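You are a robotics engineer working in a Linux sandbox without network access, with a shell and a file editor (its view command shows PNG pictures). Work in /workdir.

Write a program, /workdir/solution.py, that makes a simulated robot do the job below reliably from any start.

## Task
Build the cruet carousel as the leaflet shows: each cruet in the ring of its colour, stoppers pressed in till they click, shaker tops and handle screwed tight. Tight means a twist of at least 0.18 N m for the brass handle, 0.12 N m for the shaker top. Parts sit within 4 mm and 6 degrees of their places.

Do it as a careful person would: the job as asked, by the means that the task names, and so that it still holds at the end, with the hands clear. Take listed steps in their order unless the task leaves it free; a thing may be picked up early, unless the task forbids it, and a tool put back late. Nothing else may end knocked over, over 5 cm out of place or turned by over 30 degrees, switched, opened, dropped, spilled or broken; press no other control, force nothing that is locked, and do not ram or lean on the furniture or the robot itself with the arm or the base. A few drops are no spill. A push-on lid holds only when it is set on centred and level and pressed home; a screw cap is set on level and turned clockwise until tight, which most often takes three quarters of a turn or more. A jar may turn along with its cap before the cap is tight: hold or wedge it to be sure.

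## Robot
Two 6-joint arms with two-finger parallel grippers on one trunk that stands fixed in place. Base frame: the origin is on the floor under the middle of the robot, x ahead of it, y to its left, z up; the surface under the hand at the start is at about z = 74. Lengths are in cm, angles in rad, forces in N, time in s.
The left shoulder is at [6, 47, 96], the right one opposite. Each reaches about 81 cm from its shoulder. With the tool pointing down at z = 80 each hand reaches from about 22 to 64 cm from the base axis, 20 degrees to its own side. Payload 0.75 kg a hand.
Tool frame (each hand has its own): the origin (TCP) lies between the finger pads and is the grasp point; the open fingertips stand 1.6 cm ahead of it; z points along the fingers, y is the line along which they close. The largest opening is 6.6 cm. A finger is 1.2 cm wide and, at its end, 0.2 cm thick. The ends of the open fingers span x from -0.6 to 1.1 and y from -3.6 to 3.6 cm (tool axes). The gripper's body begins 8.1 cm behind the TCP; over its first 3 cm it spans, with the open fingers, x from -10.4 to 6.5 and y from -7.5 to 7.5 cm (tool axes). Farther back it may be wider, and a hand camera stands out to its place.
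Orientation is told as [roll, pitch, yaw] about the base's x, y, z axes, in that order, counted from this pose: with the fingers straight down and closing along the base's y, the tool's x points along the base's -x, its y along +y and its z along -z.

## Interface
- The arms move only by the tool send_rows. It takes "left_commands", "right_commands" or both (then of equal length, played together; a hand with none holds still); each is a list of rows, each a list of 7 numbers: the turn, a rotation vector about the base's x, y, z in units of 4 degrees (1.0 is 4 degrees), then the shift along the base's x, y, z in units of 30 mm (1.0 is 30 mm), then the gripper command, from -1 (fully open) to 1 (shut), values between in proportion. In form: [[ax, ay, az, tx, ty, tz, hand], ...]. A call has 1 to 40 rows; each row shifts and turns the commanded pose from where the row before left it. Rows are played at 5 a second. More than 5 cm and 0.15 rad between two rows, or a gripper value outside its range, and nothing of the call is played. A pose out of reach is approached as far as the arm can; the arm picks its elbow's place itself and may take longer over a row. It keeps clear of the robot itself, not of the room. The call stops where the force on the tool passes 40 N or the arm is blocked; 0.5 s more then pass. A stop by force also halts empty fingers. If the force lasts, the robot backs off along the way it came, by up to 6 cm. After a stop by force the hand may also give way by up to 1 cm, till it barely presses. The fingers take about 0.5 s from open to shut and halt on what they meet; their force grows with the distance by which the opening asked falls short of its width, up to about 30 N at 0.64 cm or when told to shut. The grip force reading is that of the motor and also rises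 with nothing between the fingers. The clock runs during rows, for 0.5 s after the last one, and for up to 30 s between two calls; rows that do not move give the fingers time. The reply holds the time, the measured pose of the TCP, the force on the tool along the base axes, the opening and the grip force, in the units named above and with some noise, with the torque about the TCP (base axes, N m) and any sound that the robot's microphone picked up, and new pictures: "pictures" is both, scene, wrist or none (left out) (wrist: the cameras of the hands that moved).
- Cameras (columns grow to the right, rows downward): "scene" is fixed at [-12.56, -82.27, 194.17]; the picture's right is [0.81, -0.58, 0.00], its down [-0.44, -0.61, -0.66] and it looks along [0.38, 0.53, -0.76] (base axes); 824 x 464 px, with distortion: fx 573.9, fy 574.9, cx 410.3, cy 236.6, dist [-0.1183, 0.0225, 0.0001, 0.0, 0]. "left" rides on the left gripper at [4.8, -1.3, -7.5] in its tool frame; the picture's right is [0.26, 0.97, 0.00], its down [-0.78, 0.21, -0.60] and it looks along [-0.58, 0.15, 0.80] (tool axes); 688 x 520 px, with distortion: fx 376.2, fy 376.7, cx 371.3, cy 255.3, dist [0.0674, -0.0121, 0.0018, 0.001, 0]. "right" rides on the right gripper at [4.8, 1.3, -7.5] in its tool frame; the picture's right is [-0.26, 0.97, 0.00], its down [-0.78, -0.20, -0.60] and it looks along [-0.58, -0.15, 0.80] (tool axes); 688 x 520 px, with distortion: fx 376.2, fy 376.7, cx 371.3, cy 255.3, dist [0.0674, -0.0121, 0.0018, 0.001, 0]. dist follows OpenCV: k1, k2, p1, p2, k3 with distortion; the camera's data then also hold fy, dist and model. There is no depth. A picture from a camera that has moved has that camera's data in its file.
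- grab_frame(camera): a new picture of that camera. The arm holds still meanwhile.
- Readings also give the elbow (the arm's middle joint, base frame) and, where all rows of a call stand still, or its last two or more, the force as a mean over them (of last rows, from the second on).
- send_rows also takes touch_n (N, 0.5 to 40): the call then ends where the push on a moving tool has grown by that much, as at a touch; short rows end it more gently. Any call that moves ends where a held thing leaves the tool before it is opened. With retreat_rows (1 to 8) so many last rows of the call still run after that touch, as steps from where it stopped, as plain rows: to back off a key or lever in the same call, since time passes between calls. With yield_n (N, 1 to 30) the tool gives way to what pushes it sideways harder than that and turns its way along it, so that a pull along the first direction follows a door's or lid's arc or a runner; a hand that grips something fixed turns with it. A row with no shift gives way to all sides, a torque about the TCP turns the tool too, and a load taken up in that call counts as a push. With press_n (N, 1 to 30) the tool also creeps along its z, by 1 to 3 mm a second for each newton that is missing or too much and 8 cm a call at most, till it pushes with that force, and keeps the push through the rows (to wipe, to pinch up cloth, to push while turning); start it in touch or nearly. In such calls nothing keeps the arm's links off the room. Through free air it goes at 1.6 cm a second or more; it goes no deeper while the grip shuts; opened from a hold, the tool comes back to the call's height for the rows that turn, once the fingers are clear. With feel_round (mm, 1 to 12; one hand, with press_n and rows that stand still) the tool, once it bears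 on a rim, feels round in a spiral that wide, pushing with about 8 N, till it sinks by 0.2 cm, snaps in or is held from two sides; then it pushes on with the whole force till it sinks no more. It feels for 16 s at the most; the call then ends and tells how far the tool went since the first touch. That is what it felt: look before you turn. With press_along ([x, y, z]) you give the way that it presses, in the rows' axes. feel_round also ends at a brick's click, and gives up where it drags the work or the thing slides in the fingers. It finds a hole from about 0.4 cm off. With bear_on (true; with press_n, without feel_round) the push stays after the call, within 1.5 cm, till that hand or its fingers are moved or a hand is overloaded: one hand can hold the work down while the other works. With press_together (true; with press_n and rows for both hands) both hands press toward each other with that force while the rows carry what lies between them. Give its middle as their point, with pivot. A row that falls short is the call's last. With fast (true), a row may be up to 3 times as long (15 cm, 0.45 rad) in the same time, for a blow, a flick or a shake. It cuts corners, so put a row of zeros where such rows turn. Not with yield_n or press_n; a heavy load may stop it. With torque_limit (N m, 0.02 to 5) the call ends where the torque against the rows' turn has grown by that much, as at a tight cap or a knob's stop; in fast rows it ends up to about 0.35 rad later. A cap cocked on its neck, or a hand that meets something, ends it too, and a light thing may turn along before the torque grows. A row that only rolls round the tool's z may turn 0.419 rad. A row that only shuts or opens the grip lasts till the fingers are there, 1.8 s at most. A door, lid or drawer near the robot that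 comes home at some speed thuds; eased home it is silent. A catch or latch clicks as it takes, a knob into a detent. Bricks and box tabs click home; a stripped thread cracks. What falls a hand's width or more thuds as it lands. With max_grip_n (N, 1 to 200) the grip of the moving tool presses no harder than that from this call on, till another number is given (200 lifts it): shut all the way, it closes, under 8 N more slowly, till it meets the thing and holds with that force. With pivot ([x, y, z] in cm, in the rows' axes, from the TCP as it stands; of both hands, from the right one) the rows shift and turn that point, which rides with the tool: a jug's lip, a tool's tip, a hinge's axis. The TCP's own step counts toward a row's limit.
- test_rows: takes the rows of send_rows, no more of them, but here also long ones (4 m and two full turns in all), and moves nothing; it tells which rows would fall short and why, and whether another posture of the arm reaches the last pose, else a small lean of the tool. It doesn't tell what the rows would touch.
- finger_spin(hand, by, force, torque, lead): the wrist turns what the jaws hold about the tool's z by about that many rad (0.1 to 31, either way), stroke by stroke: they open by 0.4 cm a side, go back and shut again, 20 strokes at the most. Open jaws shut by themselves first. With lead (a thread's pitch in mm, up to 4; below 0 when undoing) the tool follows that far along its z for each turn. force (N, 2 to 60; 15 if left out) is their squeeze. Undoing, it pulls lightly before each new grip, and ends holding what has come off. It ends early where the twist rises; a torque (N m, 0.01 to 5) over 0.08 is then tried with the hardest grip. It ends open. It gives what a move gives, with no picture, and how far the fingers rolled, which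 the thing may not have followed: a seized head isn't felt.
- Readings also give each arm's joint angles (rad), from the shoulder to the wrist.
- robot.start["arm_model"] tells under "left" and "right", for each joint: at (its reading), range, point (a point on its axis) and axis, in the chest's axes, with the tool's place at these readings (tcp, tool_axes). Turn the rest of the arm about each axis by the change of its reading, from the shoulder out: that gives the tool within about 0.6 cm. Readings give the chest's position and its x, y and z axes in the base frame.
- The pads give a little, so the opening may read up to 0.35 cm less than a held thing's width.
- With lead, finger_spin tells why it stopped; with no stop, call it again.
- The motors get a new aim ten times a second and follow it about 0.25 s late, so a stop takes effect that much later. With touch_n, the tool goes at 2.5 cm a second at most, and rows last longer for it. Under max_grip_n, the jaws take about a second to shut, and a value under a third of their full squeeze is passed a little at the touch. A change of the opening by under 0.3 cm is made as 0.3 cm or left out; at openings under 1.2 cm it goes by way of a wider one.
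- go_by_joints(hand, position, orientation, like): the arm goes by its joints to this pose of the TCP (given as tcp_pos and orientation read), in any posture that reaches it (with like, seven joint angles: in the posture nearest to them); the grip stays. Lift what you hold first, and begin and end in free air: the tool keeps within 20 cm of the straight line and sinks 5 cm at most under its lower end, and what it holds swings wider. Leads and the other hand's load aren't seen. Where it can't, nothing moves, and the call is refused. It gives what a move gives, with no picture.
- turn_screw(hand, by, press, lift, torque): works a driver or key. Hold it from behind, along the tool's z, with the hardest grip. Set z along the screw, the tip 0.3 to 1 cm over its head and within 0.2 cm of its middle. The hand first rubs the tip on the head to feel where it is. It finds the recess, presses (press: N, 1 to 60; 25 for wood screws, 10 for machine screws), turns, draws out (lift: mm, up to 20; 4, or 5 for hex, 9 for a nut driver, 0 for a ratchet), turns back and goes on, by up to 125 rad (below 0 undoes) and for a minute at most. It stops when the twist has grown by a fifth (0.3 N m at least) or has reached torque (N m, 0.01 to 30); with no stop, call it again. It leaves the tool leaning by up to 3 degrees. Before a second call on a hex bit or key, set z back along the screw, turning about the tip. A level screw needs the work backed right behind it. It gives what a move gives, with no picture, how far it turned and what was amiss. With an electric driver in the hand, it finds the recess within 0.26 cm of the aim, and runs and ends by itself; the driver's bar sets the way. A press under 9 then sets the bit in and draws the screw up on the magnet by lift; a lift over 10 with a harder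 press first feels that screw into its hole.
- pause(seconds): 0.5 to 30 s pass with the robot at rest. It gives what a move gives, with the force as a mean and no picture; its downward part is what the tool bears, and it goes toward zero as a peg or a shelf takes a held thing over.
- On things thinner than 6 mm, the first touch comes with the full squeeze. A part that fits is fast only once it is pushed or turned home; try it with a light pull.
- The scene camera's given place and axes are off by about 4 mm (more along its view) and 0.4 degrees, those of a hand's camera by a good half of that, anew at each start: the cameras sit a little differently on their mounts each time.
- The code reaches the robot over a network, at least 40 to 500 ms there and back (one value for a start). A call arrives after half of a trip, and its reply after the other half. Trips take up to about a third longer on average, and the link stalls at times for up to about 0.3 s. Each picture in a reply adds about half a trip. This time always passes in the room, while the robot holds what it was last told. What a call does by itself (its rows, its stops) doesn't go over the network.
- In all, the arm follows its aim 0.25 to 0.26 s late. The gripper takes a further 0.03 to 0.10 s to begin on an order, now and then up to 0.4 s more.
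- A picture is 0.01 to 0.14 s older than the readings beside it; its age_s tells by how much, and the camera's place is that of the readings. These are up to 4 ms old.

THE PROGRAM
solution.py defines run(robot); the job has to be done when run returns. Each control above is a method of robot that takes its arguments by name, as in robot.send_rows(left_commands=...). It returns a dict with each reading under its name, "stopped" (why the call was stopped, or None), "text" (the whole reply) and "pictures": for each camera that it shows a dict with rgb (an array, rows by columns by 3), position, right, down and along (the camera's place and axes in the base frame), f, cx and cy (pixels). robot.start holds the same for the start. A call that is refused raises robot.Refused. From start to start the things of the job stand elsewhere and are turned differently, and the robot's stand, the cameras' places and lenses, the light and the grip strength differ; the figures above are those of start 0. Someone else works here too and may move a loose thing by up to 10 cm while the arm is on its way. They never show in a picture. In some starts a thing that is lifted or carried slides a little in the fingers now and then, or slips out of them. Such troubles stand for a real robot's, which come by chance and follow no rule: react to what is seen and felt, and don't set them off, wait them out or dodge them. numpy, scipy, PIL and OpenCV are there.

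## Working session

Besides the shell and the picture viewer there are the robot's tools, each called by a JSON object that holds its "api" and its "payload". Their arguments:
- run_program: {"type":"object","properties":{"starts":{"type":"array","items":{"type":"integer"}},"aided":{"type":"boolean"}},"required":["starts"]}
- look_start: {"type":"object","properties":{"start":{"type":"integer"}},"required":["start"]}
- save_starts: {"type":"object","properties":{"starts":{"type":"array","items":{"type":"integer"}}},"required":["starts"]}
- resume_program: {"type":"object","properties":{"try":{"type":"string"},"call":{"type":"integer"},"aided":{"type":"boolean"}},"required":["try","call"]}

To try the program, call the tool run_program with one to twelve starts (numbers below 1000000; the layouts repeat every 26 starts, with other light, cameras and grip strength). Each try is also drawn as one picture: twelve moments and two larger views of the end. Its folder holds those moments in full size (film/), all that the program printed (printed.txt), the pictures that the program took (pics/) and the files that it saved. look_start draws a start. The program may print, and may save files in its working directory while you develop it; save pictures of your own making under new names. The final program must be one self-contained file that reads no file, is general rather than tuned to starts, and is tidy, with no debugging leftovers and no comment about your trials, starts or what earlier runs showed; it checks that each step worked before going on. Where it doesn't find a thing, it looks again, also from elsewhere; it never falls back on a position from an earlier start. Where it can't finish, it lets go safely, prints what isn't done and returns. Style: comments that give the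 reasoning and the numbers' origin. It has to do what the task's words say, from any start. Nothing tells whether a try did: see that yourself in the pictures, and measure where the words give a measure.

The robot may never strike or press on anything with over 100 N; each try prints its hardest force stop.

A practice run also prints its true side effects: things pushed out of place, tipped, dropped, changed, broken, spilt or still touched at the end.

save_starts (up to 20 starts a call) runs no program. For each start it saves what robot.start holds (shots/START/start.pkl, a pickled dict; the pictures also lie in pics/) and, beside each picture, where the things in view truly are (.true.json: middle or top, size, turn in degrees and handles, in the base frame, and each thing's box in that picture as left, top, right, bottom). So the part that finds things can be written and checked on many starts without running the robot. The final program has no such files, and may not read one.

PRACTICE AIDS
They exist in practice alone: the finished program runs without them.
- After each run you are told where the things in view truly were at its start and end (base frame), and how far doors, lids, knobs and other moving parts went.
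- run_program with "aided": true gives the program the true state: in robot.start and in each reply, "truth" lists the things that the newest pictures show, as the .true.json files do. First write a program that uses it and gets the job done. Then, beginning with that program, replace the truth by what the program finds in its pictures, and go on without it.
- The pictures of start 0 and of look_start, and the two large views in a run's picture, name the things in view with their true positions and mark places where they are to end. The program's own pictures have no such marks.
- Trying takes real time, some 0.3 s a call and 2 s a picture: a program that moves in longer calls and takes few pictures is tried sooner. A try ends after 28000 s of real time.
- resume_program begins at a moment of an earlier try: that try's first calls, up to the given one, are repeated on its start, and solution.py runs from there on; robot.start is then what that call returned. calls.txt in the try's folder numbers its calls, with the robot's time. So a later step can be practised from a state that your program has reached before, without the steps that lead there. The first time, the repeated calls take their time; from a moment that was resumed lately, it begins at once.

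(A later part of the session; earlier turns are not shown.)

{"api": "run_program", "payload": {"starts": [26,28,33,57,61,63,34,38,71,41], "aided": true}}

```text
start 26: the program ran to its end; ended at 1220 s after 669 calls; force stops 0; side effects: tt handle is still touched; picture: runs/036_start26/film.png
truly, at the start (base frame, cm): carousel foot middle [45.5, -11.8, 78.6], turned 74.0 degrees; ball cage middle [53.6, -49.0, 75.4], turned -90.0 degrees; steel ball middle [31.0, 28.3, 75.5], turned -91.0 degrees; steel ball middle [30.9, 23.7, 75.5], turned -91.0 degrees; steel ball middle [30.8, 19.1, 75.5], turned -91.0 degrees; steel ball middle [34.8, 26.8, 75.5], turned -64.0 degrees; steel ball middle [30.7, 9.9, 75.5], turned -91.0 degrees; steel ball middle [30.6, 5.3, 75.5], turned -91.0 degrees; bamboo platter middle [47.7, 12.7, 76.1], turned -91.0 degrees; brass collar middle [41.8, 27.1, 74.9], turned -39.0 degrees; soy bottle middle [56.0, -31.3, 78.3], turned -127.0 degrees; vinegar bottle middle [57.3, -37.7, 78.3], turned -90.0 degrees; chilli pot middle [49.3, -30.3, 76.9], turned -90.0 degrees; chilli pot lid middle [33.0, -30.2, 75.9], turned -89.0 degrees; salt shaker middle [49.3, -37.7, 77.5], turned -90.0 degrees; pepper shaker middle [41.0, -30.3, 77.5], turned -90.0 degrees
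truly, at the end (base frame, cm): carousel foot middle [31.3, -9.3, 78.6], turned 84.0 degrees; bamboo platter middle [31.2, -9.3, 79.2], turned -110.0 degrees; brass collar middle [31.3, -9.4, 81.3], turned -161.0 degrees; soy bottle middle [56.0, -31.3, 78.3], turned -126.0 degrees; vinegar bottle middle [57.3, -37.7, 78.3], turned -90.0 degrees; chilli pot middle [49.3, -30.3, 76.9], turned -90.0 degrees; chilli pot lid middle [33.0, -30.2, 75.9], turned -89.0 degrees; salt shaker middle [49.3, -37.7, 77.5], turned -90.0 degrees; pepper shaker middle [41.0, -30.3, 77.5], turned -90.0 degrees; brass handle middle [31.3, -9.3, 84.9], turned 137.0 degrees; bottle stopper middle [31.9, -38.3, 75.7], turned -108.0 degrees; shaker top middle [38.5, -50.6, 75.3], turned -27.0 degrees; shaker top middle [41.6, -39.0, 75.3], turned 162.0 degrees; bearing tray middle [44.3, 16.6, 74.6], turned -91.0 degrees; cruet tray middle [44.8, -41.5, 74.6], turned -90.0 degrees; carousel leaflet middle [75.4, -13.0, 87.3], turned -86.0 degrees
[627] Easing the handle, since it has jammed short of its seat.
[669] wrapper stop

start 28: the program ran to its end; ended at 1196 s after 632 calls; force stops 0; side effects: tt handle is still touched; picture: runs/036_start28/film.png
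truly, at the start (base frame, cm): carousel foot middle [44.5, -7.8, 78.6], turned -72.0 degrees; ball cage middle [53.0, -43.5, 75.4], turned -88.0 degrees; steel ball middle [31.3, 33.0, 75.5], turned -90.0 degrees; steel ball middle [35.1, 22.7, 75.5], turned -67.0 degrees; steel ball middle [35.1, 28.5, 75.5], turned 152.0 degrees; steel ball middle [31.3, 19.2, 75.5], turned -90.0 degrees; steel ball middle [31.3, 14.6, 75.5], turned -90.0 degrees; steel ball middle [31.3, 10.0, 75.5], turned -90.0 degrees; bamboo platter middle [48.3, 17.7, 76.1], turned -90.0 degrees; brass collar middle [40.3, 32.5, 74.9], turned -90.0 degrees; soy bottle middle [55.9, -24.7, 78.3], turned -88.0 degrees; vinegar bottle middle [29.2, -27.0, 78.3], turned 110.0 degrees; chilli pot middle [36.4, -31.2, 76.9], turned 82.0 degrees; chilli pot lid middle [38.6, -49.1, 75.9], turned 85.0 degrees; salt shaker middle [48.3, -32.4, 77.5], turned -88.0 degrees; pepper shaker middle [42.3, -29.8, 77.5], turned 0.0 degrees
truly, at the end (base frame, cm): carousel foot middle [30.3, -5.7, 78.6], turned -57.0 degrees; bamboo platter middle [30.2, -5.7, 79.2], turned -116.0 degrees; brass collar middle [30.3, -5.7, 81.3], turned 133.0 degrees; vinegar bottle middle [29.2, -27.0, 78.3], turned 110.0 degrees; chilli pot middle [36.4, -31.2, 76.9], turned 82.0 degrees; chilli pot lid middle [38.6, -49.1, 75.9], turned 85.0 degrees; salt shaker middle [48.3, -32.4, 77.5], turned -88.0 degrees; pepper shaker middle [42.3, -29.8, 77.5], turned 0.0 degrees; brass handle middle [30.3, -5.7, 84.9], turned -37.0 degrees; bottle stopper middle [48.4, -22.2, 75.7], turned 100.0 degrees; bottle stopper middle [50.2, -27.6, 75.7], turned 9.0 degrees; shaker top middle [36.3, -40.8, 75.3], turned 42.0 degrees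; shaker top middle [29.9, -37.2, 75.3], turned -154.0 degrees; bearing tray middle [44.8, 21.5, 74.6], turned -90.0 degrees; cruet tray middle [43.9, -36.4, 74.6], turned -88.0 degrees
[632] wrapper stop

start 33: the program ran to its end; ended at 1170 s after 635 calls; force stops 0; side effects: tt handle is still touched; picture: runs/036_start33/film.png
truly, at the start (base frame, cm): carousel foot middle [43.7, 2.1, 78.6], turned 176.0 degrees; ball cage middle [58.6, -34.0, 75.4], turned -90.0 degrees; steel ball middle [50.3, 42.4, 75.5], turned -84.0 degrees; steel ball middle [46.0, 40.9, 75.5], turned 14.0 degrees; steel ball middle [40.2, 36.9, 75.5], turned 59.0 degrees; steel ball middle [40.5, 32.7, 75.5], turned -29.0 degrees; steel ball middle [36.3, 24.6, 75.5], turned -90.0 degrees; steel ball middle [36.3, 20.0, 75.5], turned -90.0 degrees; bamboo platter middle [53.3, 27.7, 76.1], turned -90.0 degrees; brass collar middle [61.8, 43.3, 74.9], turned -41.0 degrees; soy bottle middle [60.3, -16.1, 78.3], turned -7.0 degrees; vinegar bottle middle [63.5, -22.3, 78.3], turned 24.0 degrees; chilli pot middle [54.3, -15.3, 76.9], turned -90.0 degrees; chilli pot lid middle [46.0, -22.7, 75.9], turned -90.0 degrees; salt shaker middle [56.7, -24.0, 77.5], turned 105.0 degrees; pepper shaker middle [46.0, -15.3, 77.5], turned -90.0 degrees
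truly, at the end (base frame, cm): carousel foot middle [37.2, -2.1, 78.6], turned 165.0 degrees; bamboo platter middle [37.2, -2.1, 79.2], turned -136.0 degrees; brass collar middle [37.2, -2.1, 81.3], turned 145.0 degrees; soy bottle middle [60.3, -16.1, 78.3], turned -7.0 degrees; vinegar bottle middle [63.5, -22.3, 78.3], turned 24.0 degrees; chilli pot middle [54.3, -15.3, 76.9], turned -90.0 degrees; chilli pot lid middle [46.0, -22.7, 75.9], turned -90.0 degrees; salt shaker middle [56.7, -24.0, 77.5], turned 105.0 degrees; pepper shaker middle [46.0, -15.3, 77.5], turned -90.0 degrees; brass handle middle [37.2, -2.1, 84.9], turned -120.0 degrees; bottle stopper middle [34.3, -14.4, 75.7], turned 57.0 degrees; bottle stopper middle [40.6, -19.5, 75.7], turned -63.0 degrees; shaker top middle [36.4, -35.1, 75.3], turned -21.0 degrees; shaker top middle [48.8, -36.6, 75.3], turned -155.0 degrees; cruet tray middle [49.8, -26.5, 74.6], turned -90.0 degrees; bearing tray middle [49.8, 31.5, 74.6], turned -90.0 degrees
[591] Easing the handle, since it has jammed short of its seat.
[635] wrapper stop

start 57: the program ran to its end; ended at 1254 s after 676 calls; force stops 0; side effects: none; picture: runs/036_start57/film.png
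truly, at the start (base frame, cm): carousel foot middle [53.8, 1.1, 78.6], turned -78.0 degrees; ball cage middle [63.6, -34.0, 75.4], turned -90.0 degrees; steel ball middle [41.3, 43.0, 75.5], turned -90.0 degrees; steel ball middle [41.3, 38.4, 75.5], turned -90.0 degrees; steel ball middle [41.3, 33.8, 75.5], turned -90.0 degrees; steel ball middle [45.0, 31.5, 75.5], turned -55.0 degrees; steel ball middle [41.3, 24.6, 75.5], turned -90.0 degrees; steel ball middle [41.3, 20.0, 75.5], turned -90.0 degrees; bamboo platter middle [58.3, 27.7, 76.1], turned -90.0 degrees; brass collar middle [57.8, 43.2, 74.9], turned -25.0 degrees; soy bottle middle [57.7, -15.0, 78.3], turned 85.0 degrees; vinegar bottle middle [67.3, -22.7, 78.3], turned -90.0 degrees; chilli pot middle [47.9, -39.3, 76.9], turned 95.0 degrees; chilli pot lid middle [44.2, -18.0, 75.9], turned -68.0 degrees; salt shaker middle [57.7, -22.7, 77.5], turned -13.0 degrees; pepper shaker middle [51.0, -15.3, 77.5], turned -90.0 degrees
truly, at the end (base frame, cm): carousel foot middle [42.3, -2.0, 78.6], turned -98.0 degrees; bamboo platter middle [42.2, -2.0, 79.2], turned -123.0 degrees; brass collar middle [42.3, -2.1, 81.3], turned -163.0 degrees; soy bottle middle [57.7, -15.0, 78.3], turned 85.0 degrees; vinegar bottle middle [67.3, -22.7, 78.3], turned -90.0 degrees; chilli pot middle [47.9, -39.3, 76.9], turned 95.0 degrees; chilli pot lid middle [44.2, -18.0, 75.9], turned -68.0 degrees; salt shaker middle [57.7, -22.7, 77.5], turned -13.0 degrees; pepper shaker middle [51.0, -15.3, 77.5], turned -90.0 degrees; brass handle middle [42.3, -2.0, 84.9], turned -104.0 degrees; bottle stopper middle [69.0, -17.3, 75.7], turned 1.0 degrees; bottle stopper middle [63.8, -14.4, 75.7], turned -49.0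 degrees; shaker top middle [46.5, -27.7, 75.3], turned 78.0 degrees; shaker top middle [40.2, -36.1, 75.3], turned -64.0 degrees; cruet tray middle [54.8, -26.5, 74.6], turned -90.0 degrees; bearing tray middle [54.8, 31.5, 74.6], turned -90.0 degrees
[538] Easing the handle, since it has jammed short of its seat.
[557] jam the fingers missed the collar
[619] Easing the handle, since it has jammed short of its seat.
[675] Easing the handle, since it has jammed short of its seat.
[676] wrapper stop

start 61: the program ran to its end; ended at 1266 s after 653 calls; force stops 0; side effects: none; picture: runs/036_start61/film.png
truly, at the start (base frame, cm): carousel foot middle [57.4, -5.2, 78.6], turned -170.0 degrees; ball cage middle [68.6, -44.0, 75.4], turned -90.0 degrees; steel ball middle [46.3, 33.0, 75.5], turned -90.0 degrees; steel ball middle [50.3, 22.1, 75.5], turned -49.0 degrees; steel ball middle [46.3, 23.8, 75.5], turned -90.0 degrees; steel ball middle [46.3, 19.2, 75.5], turned -90.0 degrees; steel ball middle [46.3, 14.6, 75.5], turned -90.0 degrees; steel ball middle [46.3, 10.0, 75.5], turned -90.0 degrees; bamboo platter middle [63.3, 17.7, 76.1], turned -90.0 degrees; brass collar middle [61.2, 34.1, 74.9], turned 150.0 degrees; soy bottle middle [71.6, -27.2, 78.3], turned -2.0 degrees; vinegar bottle middle [72.3, -32.7, 78.3], turned -90.0 degrees; chilli pot middle [63.0, -23.4, 76.9], turned 42.0 degrees; chilli pot lid middle [53.2, -33.6, 75.9], turned 160.0 degrees; salt shaker middle [53.3, -48.4, 77.5], turned 32.0 degrees; pepper shaker middle [56.0, -25.3, 77.5], turned -90.0 degrees
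truly, at the end (base frame, cm): carousel foot middle [47.1, -4.8, 78.6], turned -168.0 degrees; bamboo platter middle [47.1, -4.7, 79.2], turned -106.0 degrees; brass collar middle [47.1, -4.8, 81.3], turned 137.0 degrees; soy bottle middle [71.6, -27.2, 78.3], turned -2.0 degrees; vinegar bottle middle [72.3, -32.7, 78.3], turned -90.0 degrees; chilli pot middle [63.0, -23.4, 76.9], turned 42.0 degrees; chilli pot lid middle [53.2, -33.6, 75.9], turned 160.0 degrees; salt shaker middle [53.3, -48.4, 77.5], turned 32.0 degrees; pepper shaker middle [56.0, -25.3, 77.5], turned -90.0 degrees; brass handle middle [47.1, -4.8, 84.9], turned 92.0 degrees; bottle stopper middle [50.4, -27.2, 75.7], turned 44.0 degrees; bottle stopper middle [45.6, -29.6, 75.7], turned -97.0 degrees; shaker top middle [53.2, -40.2, 75.3], turned 169.0 degrees; shaker top middle [45.1, -35.0, 75.3], turned 88.0 degrees; bearing tray middle [59.8, 21.5, 74.6], turned -90.0 degrees; cruet tray middle [59.8, -36.5, 74.6], turned -90.0 degrees
[653] wrapper stop

start 63: the program ran to its end; ended at 1142 s after 630 calls; force stops 0; side effects: tt handle is still touched; picture: runs/036_start63/film.png
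truly, at the start (base frame, cm): carousel foot middle [50.4, 8.1, 78.6], turned -22.0 degrees; ball cage middle [63.6, -29.0, 75.4], turned -90.0 degrees; steel ball middle [41.3, 48.0, 75.5], turned -90.0 degrees; steel ball middle [41.3, 43.4, 75.5], turned -90.0 degrees; steel ball middle [45.5, 39.1, 75.5], turned -92.0 degrees; steel ball middle [41.3, 34.2, 75.5], turned -90.0 degrees; steel ball middle [41.3, 29.6, 75.5], turned -90.0 degrees; steel ball middle [41.3, 25.0, 75.5], turned -90.0 degrees; bamboo platter middle [58.3, 32.7, 76.1], turned -90.0 degrees; brass collar middle [51.5, 49.2, 74.9], turned 9.0 degrees; soy bottle middle [52.2, -33.9, 78.3], turned -149.0 degrees; vinegar bottle middle [67.3, -17.7, 78.3], turned -90.0 degrees; chilli pot middle [57.4, -12.8, 76.9], turned 2.0 degrees; chilli pot lid middle [48.6, -17.5, 75.9], turned 134.0 degrees; salt shaker middle [55.7, -18.9, 77.5], turned -22.0 degrees; pepper shaker middle [51.0, -10.3, 77.5], turned -90.0 degrees
truly, at the end (base frame, cm): carousel foot middle [42.2, 4.4, 78.6], turned -32.0 degrees; bamboo platter middle [42.2, 4.5, 79.2], turned -122.0 degrees; brass collar middle [42.2, 4.5, 81.3], turned -148.0 degrees; soy bottle middle [52.2, -33.9, 78.3], turned -149.0 degrees; vinegar bottle middle [67.3, -17.7, 78.3], turned -90.0 degrees; chilli pot middle [57.4, -12.8, 76.9], turned 2.0 degrees; chilli pot lid middle [48.6, -17.5, 75.9], turned 135.0 degrees; salt shaker middle [55.7, -18.9, 77.5], turned -22.0 degrees; pepper shaker middle [51.0, -10.3, 77.5], turned -90.0 degrees; brass handle middle [42.2, 4.4, 84.9], turned -45.0 degrees; bottle stopper middle [35.4, -13.9, 75.1], turned -87.0 degrees; bottle stopper middle [46.3, -34.6, 75.7], turned -42.0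 degrees; shaker top middle [50.4, -25.4, 75.3], turned 138.0 degrees; shaker top middle [42.3, -25.0, 75.3], turned -90.0 degrees; cruet tray middle [54.8, -21.5, 74.6], turned -90.0 degrees; bearing tray middle [54.8, 36.5, 74.6], turned -90.0 degrees
[197] Looking again, since the ball does not show in its seat.
[630] wrapper stop

start 34: the program ran to its end; ended at 1209 s after 669 calls; force stops 0; side effects: none; picture: runs/036_start34/film.png
truly, at the start (base frame, cm): carousel foot middle [45.2, -2.4, 78.6], turned -172.0 degrees; ball cage middle [56.1, -40.1, 75.4], turned 14.0 degrees; steel ball middle [36.3, 38.0, 75.5], turned -90.0 degrees; steel ball middle [39.0, 24.1, 75.5], turned 171.0 degrees; steel ball middle [40.7, 34.5, 75.5], turned -162.0 degrees; steel ball middle [40.6, 30.2, 75.5], turned 75.0 degrees; steel ball middle [36.3, 19.6, 75.5], turned -90.0 degrees; steel ball middle [36.3, 15.0, 75.5], turned -90.0 degrees; bamboo platter middle [53.3, 22.7, 76.1], turned -90.0 degrees; brass collar middle [51.2, 36.2, 74.9], turned 91.0 degrees; soy bottle middle [60.5, -18.5, 78.3], turned -66.0 degrees; vinegar bottle middle [62.3, -27.7, 78.3], turned -90.0 degrees; chilli pot middle [54.3, -20.3, 76.9], turned -90.0 degrees; chilli pot lid middle [44.6, -26.1, 75.9], turned -100.0 degrees; salt shaker middle [54.3, -27.7, 77.5], turned -90.0 degrees; pepper shaker middle [47.0, -19.5, 77.5], turned 116.0 degrees
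truly, at the end (base frame, cm): carousel foot middle [38.5, -0.2, 78.6], turned -164.0 degrees; bamboo platter middle [38.4, -0.2, 79.2], turned -121.0 degrees; brass collar middle [38.4, -0.2, 81.3], turned -81.0 degrees; soy bottle middle [60.5, -18.5, 78.3], turned -66.0 degrees; vinegar bottle middle [62.3, -27.7, 78.3], turned -90.0 degrees; chilli pot middle [54.3, -20.3, 76.9], turned -90.0 degrees; chilli pot lid middle [44.6, -26.1, 75.9], turned -100.0 degrees; salt shaker middle [54.3, -27.7, 77.5], turned -90.0 degrees; pepper shaker middle [47.0, -19.5, 77.5], turned 116.0 degrees; brass handle middle [38.5, -0.2, 84.9], turned 13.0 degrees; bottle stopper middle [30.5, -30.7, 75.1], turned -90.0 degrees; bottle stopper middle [37.8, -27.0, 75.7], turned -90.0 degrees; shaker top middle [39.1, -32.5, 75.3], turned 167.0 degrees; shaker top middle [42.2, -42.0, 75.3], turned -139.0 degrees; bearing tray middle [49.8, 26.5, 74.6], turned -90.0 degrees; cruet tray middle [49.8, -31.5, 74.6], turned -90.0 degrees
[621] Easing the handle, since it has jammed short of its seat.
[669] wrapper stop

start 38: the program ran to its end; ended at 1155 s after 596 calls; force stops 0; side effects: none; picture: runs/036_start38/film.png
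truly, at the start (base frame, cm): carousel foot middle [51.7, -9.6, 78.6], turned 95.0 degrees; ball cage middle [56.2, -44.7, 75.4], turned 10.0 degrees; steel ball middle [36.3, 33.0, 75.5], turned -90.0 degrees; steel ball middle [36.3, 28.4, 75.5], turned -90.0 degrees; steel ball middle [40.7, 28.1, 75.5], turned -166.0 degrees; steel ball middle [36.3, 19.2, 75.5], turned -90.0 degrees; steel ball middle [36.3, 14.6, 75.5], turned -90.0 degrees; steel ball middle [36.3, 10.0, 75.5], turned -90.0 degrees; bamboo platter middle [53.3, 17.7, 76.1], turned -90.0 degrees; brass collar middle [48.0, 31.0, 74.9], turned -79.0 degrees; soy bottle middle [59.9, -25.3, 78.3], turned 105.0 degrees; vinegar bottle middle [60.2, -32.1, 78.3], turned 85.0 degrees; chilli pot middle [38.4, -49.6, 76.9], turned -77.0 degrees; chilli pot lid middle [48.0, -31.2, 75.9], turned -161.0 degrees; salt shaker middle [52.9, -23.5, 77.5], turned 6.0 degrees; pepper shaker middle [46.0, -25.3, 77.5], turned -90.0 degrees
truly, at the end (base frame, cm): carousel foot middle [37.0, -3.5, 78.6], turned 110.0 degrees; bamboo platter middle [36.9, -3.5, 79.2], turned -120.0 degrees; brass collar middle [36.9, -3.5, 81.3], turned 159.0 degrees; soy bottle middle [59.9, -25.3, 78.3], turned 105.0 degrees; vinegar bottle middle [60.2, -32.1, 78.3], turned 85.0 degrees; salt shaker middle [52.9, -23.5, 77.5], turned 6.0 degrees; pepper shaker middle [46.0, -25.3, 77.5], turned -90.0 degrees; brass handle middle [37.0, -3.5, 84.9], turned -169.0 degrees; bottle stopper middle [41.2, -27.4, 75.7], turned -25.0 degrees; bottle stopper middle [34.3, -33.9, 75.7], turned 136.0 degrees; shaker top middle [42.1, -40.2, 75.3], turned -78.0 degrees; shaker top middle [35.7, -39.1, 75.3], turned 0.0 degrees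; bearing tray middle [49.8, 21.5, 74.6], turned -90.0 degrees; cruet tray middle [49.8, -36.5, 74.6], turned -90.0 degrees; carousel leaflet middle [79.8, -6.6, 87.3], turned -92.0 degrees
[451] Easing the handle, since it has jammed short of its seat.
[499] Easing the handle, since it has jammed short of its seat.
[596] wrapper stop

start 71: the program ran to its end; ended at 1272 s after 651 calls; force stops 0; side effects: none; picture: runs/036_start71/film.png
truly, at the start (base frame, cm): carousel foot middle [59.0, -5.0, 78.6], turned -91.0 degrees; ball cage middle [58.9, -39.8, 75.4], turned 5.0 degrees; steel ball middle [41.3, 38.0, 75.5], turned -90.0 degrees; steel ball middle [45.4, 34.1, 75.5], turned -32.0 degrees; steel ball middle [41.3, 28.8, 75.5], turned -90.0 degrees; steel ball middle [41.3, 24.2, 75.5], turned -90.0 degrees; steel ball middle [41.3, 19.6, 75.5], turned -90.0 degrees; steel ball middle [41.3, 15.0, 75.5], turned -90.0 degrees; bamboo platter middle [58.3, 22.7, 76.1], turned -90.0 degrees; brass collar middle [52.6, 39.3, 74.9], turned 4.0 degrees; soy bottle middle [66.3, -20.3, 78.3], turned -89.0 degrees; vinegar bottle middle [66.5, -26.6, 78.3], turned 125.0 degrees; chilli pot middle [58.3, -20.5, 76.9], turned -89.0 degrees; chilli pot lid middle [50.2, -28.1, 75.9], turned -89.0 degrees; salt shaker middle [58.5, -27.9, 77.5], turned -89.0 degrees; pepper shaker middle [52.1, -20.5, 77.5], turned 97.0 degrees
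truly, at the end (base frame, cm): carousel foot middle [41.6, -0.4, 78.6], turned -68.0 degrees; bamboo platter middle [41.6, -0.4, 79.2], turned -105.0 degrees; brass collar middle [41.6, -0.4, 81.3], turned 132.0 degrees; soy bottle middle [66.3, -20.3, 78.3], turned -89.0 degrees; vinegar bottle middle [66.5, -26.6, 78.3], turned 125.0 degrees; chilli pot middle [58.3, -20.5, 76.9], turned -89.0 degrees; chilli pot lid middle [50.2, -28.1, 75.9], turned -89.0 degrees; salt shaker middle [58.5, -27.9, 77.5], turned -89.0 degrees; pepper shaker middle [52.1, -20.5, 77.5], turned 97.0 degrees; brass handle middle [41.6, -0.4, 84.9], turned 84.0 degrees; bottle stopper middle [38.3, -23.5, 75.7], turned -139.0 degrees; bottle stopper middle [43.5, -24.6, 75.7], turned -6.0 degrees; shaker top middle [41.8, -40.7, 75.3], turned -13.0 degrees; shaker top middle [47.2, -40.3, 75.3], turned 98.0 degrees; bearing tray middle [54.8, 26.5, 74.6], turned -90.0 degrees
[651] wrapper stop

start 41: the program ran to its end; ended at 1162 s after 626 calls; force stops 0; side effects: none; picture: runs/036_start41/film.png
truly, at the start (base frame, cm): carousel foot middle [50.5, -1.1, 78.6], turned -95.0 degrees; ball cage middle [58.6, -39.0, 75.4], turned -90.0 degrees; steel ball middle [36.3, 38.0, 75.5], turned -90.0 degrees; steel ball middle [48.9, 32.7, 75.5], turned 32.0 degrees; steel ball middle [40.3, 27.4, 75.5], turned 164.0 degrees; steel ball middle [43.0, 35.3, 75.5], turned -150.0 degrees; steel ball middle [36.3, 19.6, 75.5], turned -90.0 degrees; steel ball middle [36.3, 15.0, 75.5], turned -90.0 degrees; bamboo platter middle [53.3, 22.7, 76.1], turned -90.0 degrees; brass collar middle [51.1, 37.5, 74.9], turned 134.0 degrees; soy bottle middle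 [60.6, -20.8, 78.3], turned 124.0 degrees; vinegar bottle middle [62.3, -27.7, 78.3], turned -90.0 degrees; chilli pot middle [54.3, -20.3, 76.9], turned -90.0 degrees; chilli pot lid middle [45.3, -26.7, 75.9], turned -54.0 degrees; salt shaker middle [54.3, -27.7, 77.5], turned -90.0 degrees; pepper shaker middle [46.0, -20.3, 77.5], turned -90.0 degrees
truly, at the end (base frame, cm): carousel foot middle [37.5, -2.0, 78.6], turned -86.0 degrees; ball cage middle [37.4, -1.9, 76.5], turned -178.0 degrees; bamboo platter middle [37.4, -2.0, 79.2], turned -126.0 degrees; brass collar middle [37.5, -2.0, 81.3], turned -38.0 degrees; soy bottle middle [60.6, -20.8, 78.3], turned 124.0 degrees; vinegar bottle middle [62.3, -27.7, 78.3], turned -90.0 degrees; chilli pot middle [54.3, -20.3, 76.9], turned -90.0 degrees; chilli pot lid middle [45.3, -26.7, 75.9], turned -54.0 degrees; salt shaker middle [54.3, -27.7, 77.5], turned -90.0 degrees; pepper shaker middle [46.0, -20.3, 77.5], turned -90.0 degrees; brass handle middle [37.5, -2.0, 84.8], turned 110.0 degrees; bottle stopper middle [30.4, -24.4, 75.1], turned -86.0 degrees; bottle stopper middle [48.3, -43.1, 75.7], turned 174.0 degrees; shaker top middle [46.7, -37.1, 75.3], turned -104.0 degrees; shaker top middle [38.6, -38.3, 75.3], turned -133.0 degrees; bearing tray middle [49.8, 26.5, 74.6], turned -90.0 degrees
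[626] wrapper stop
```

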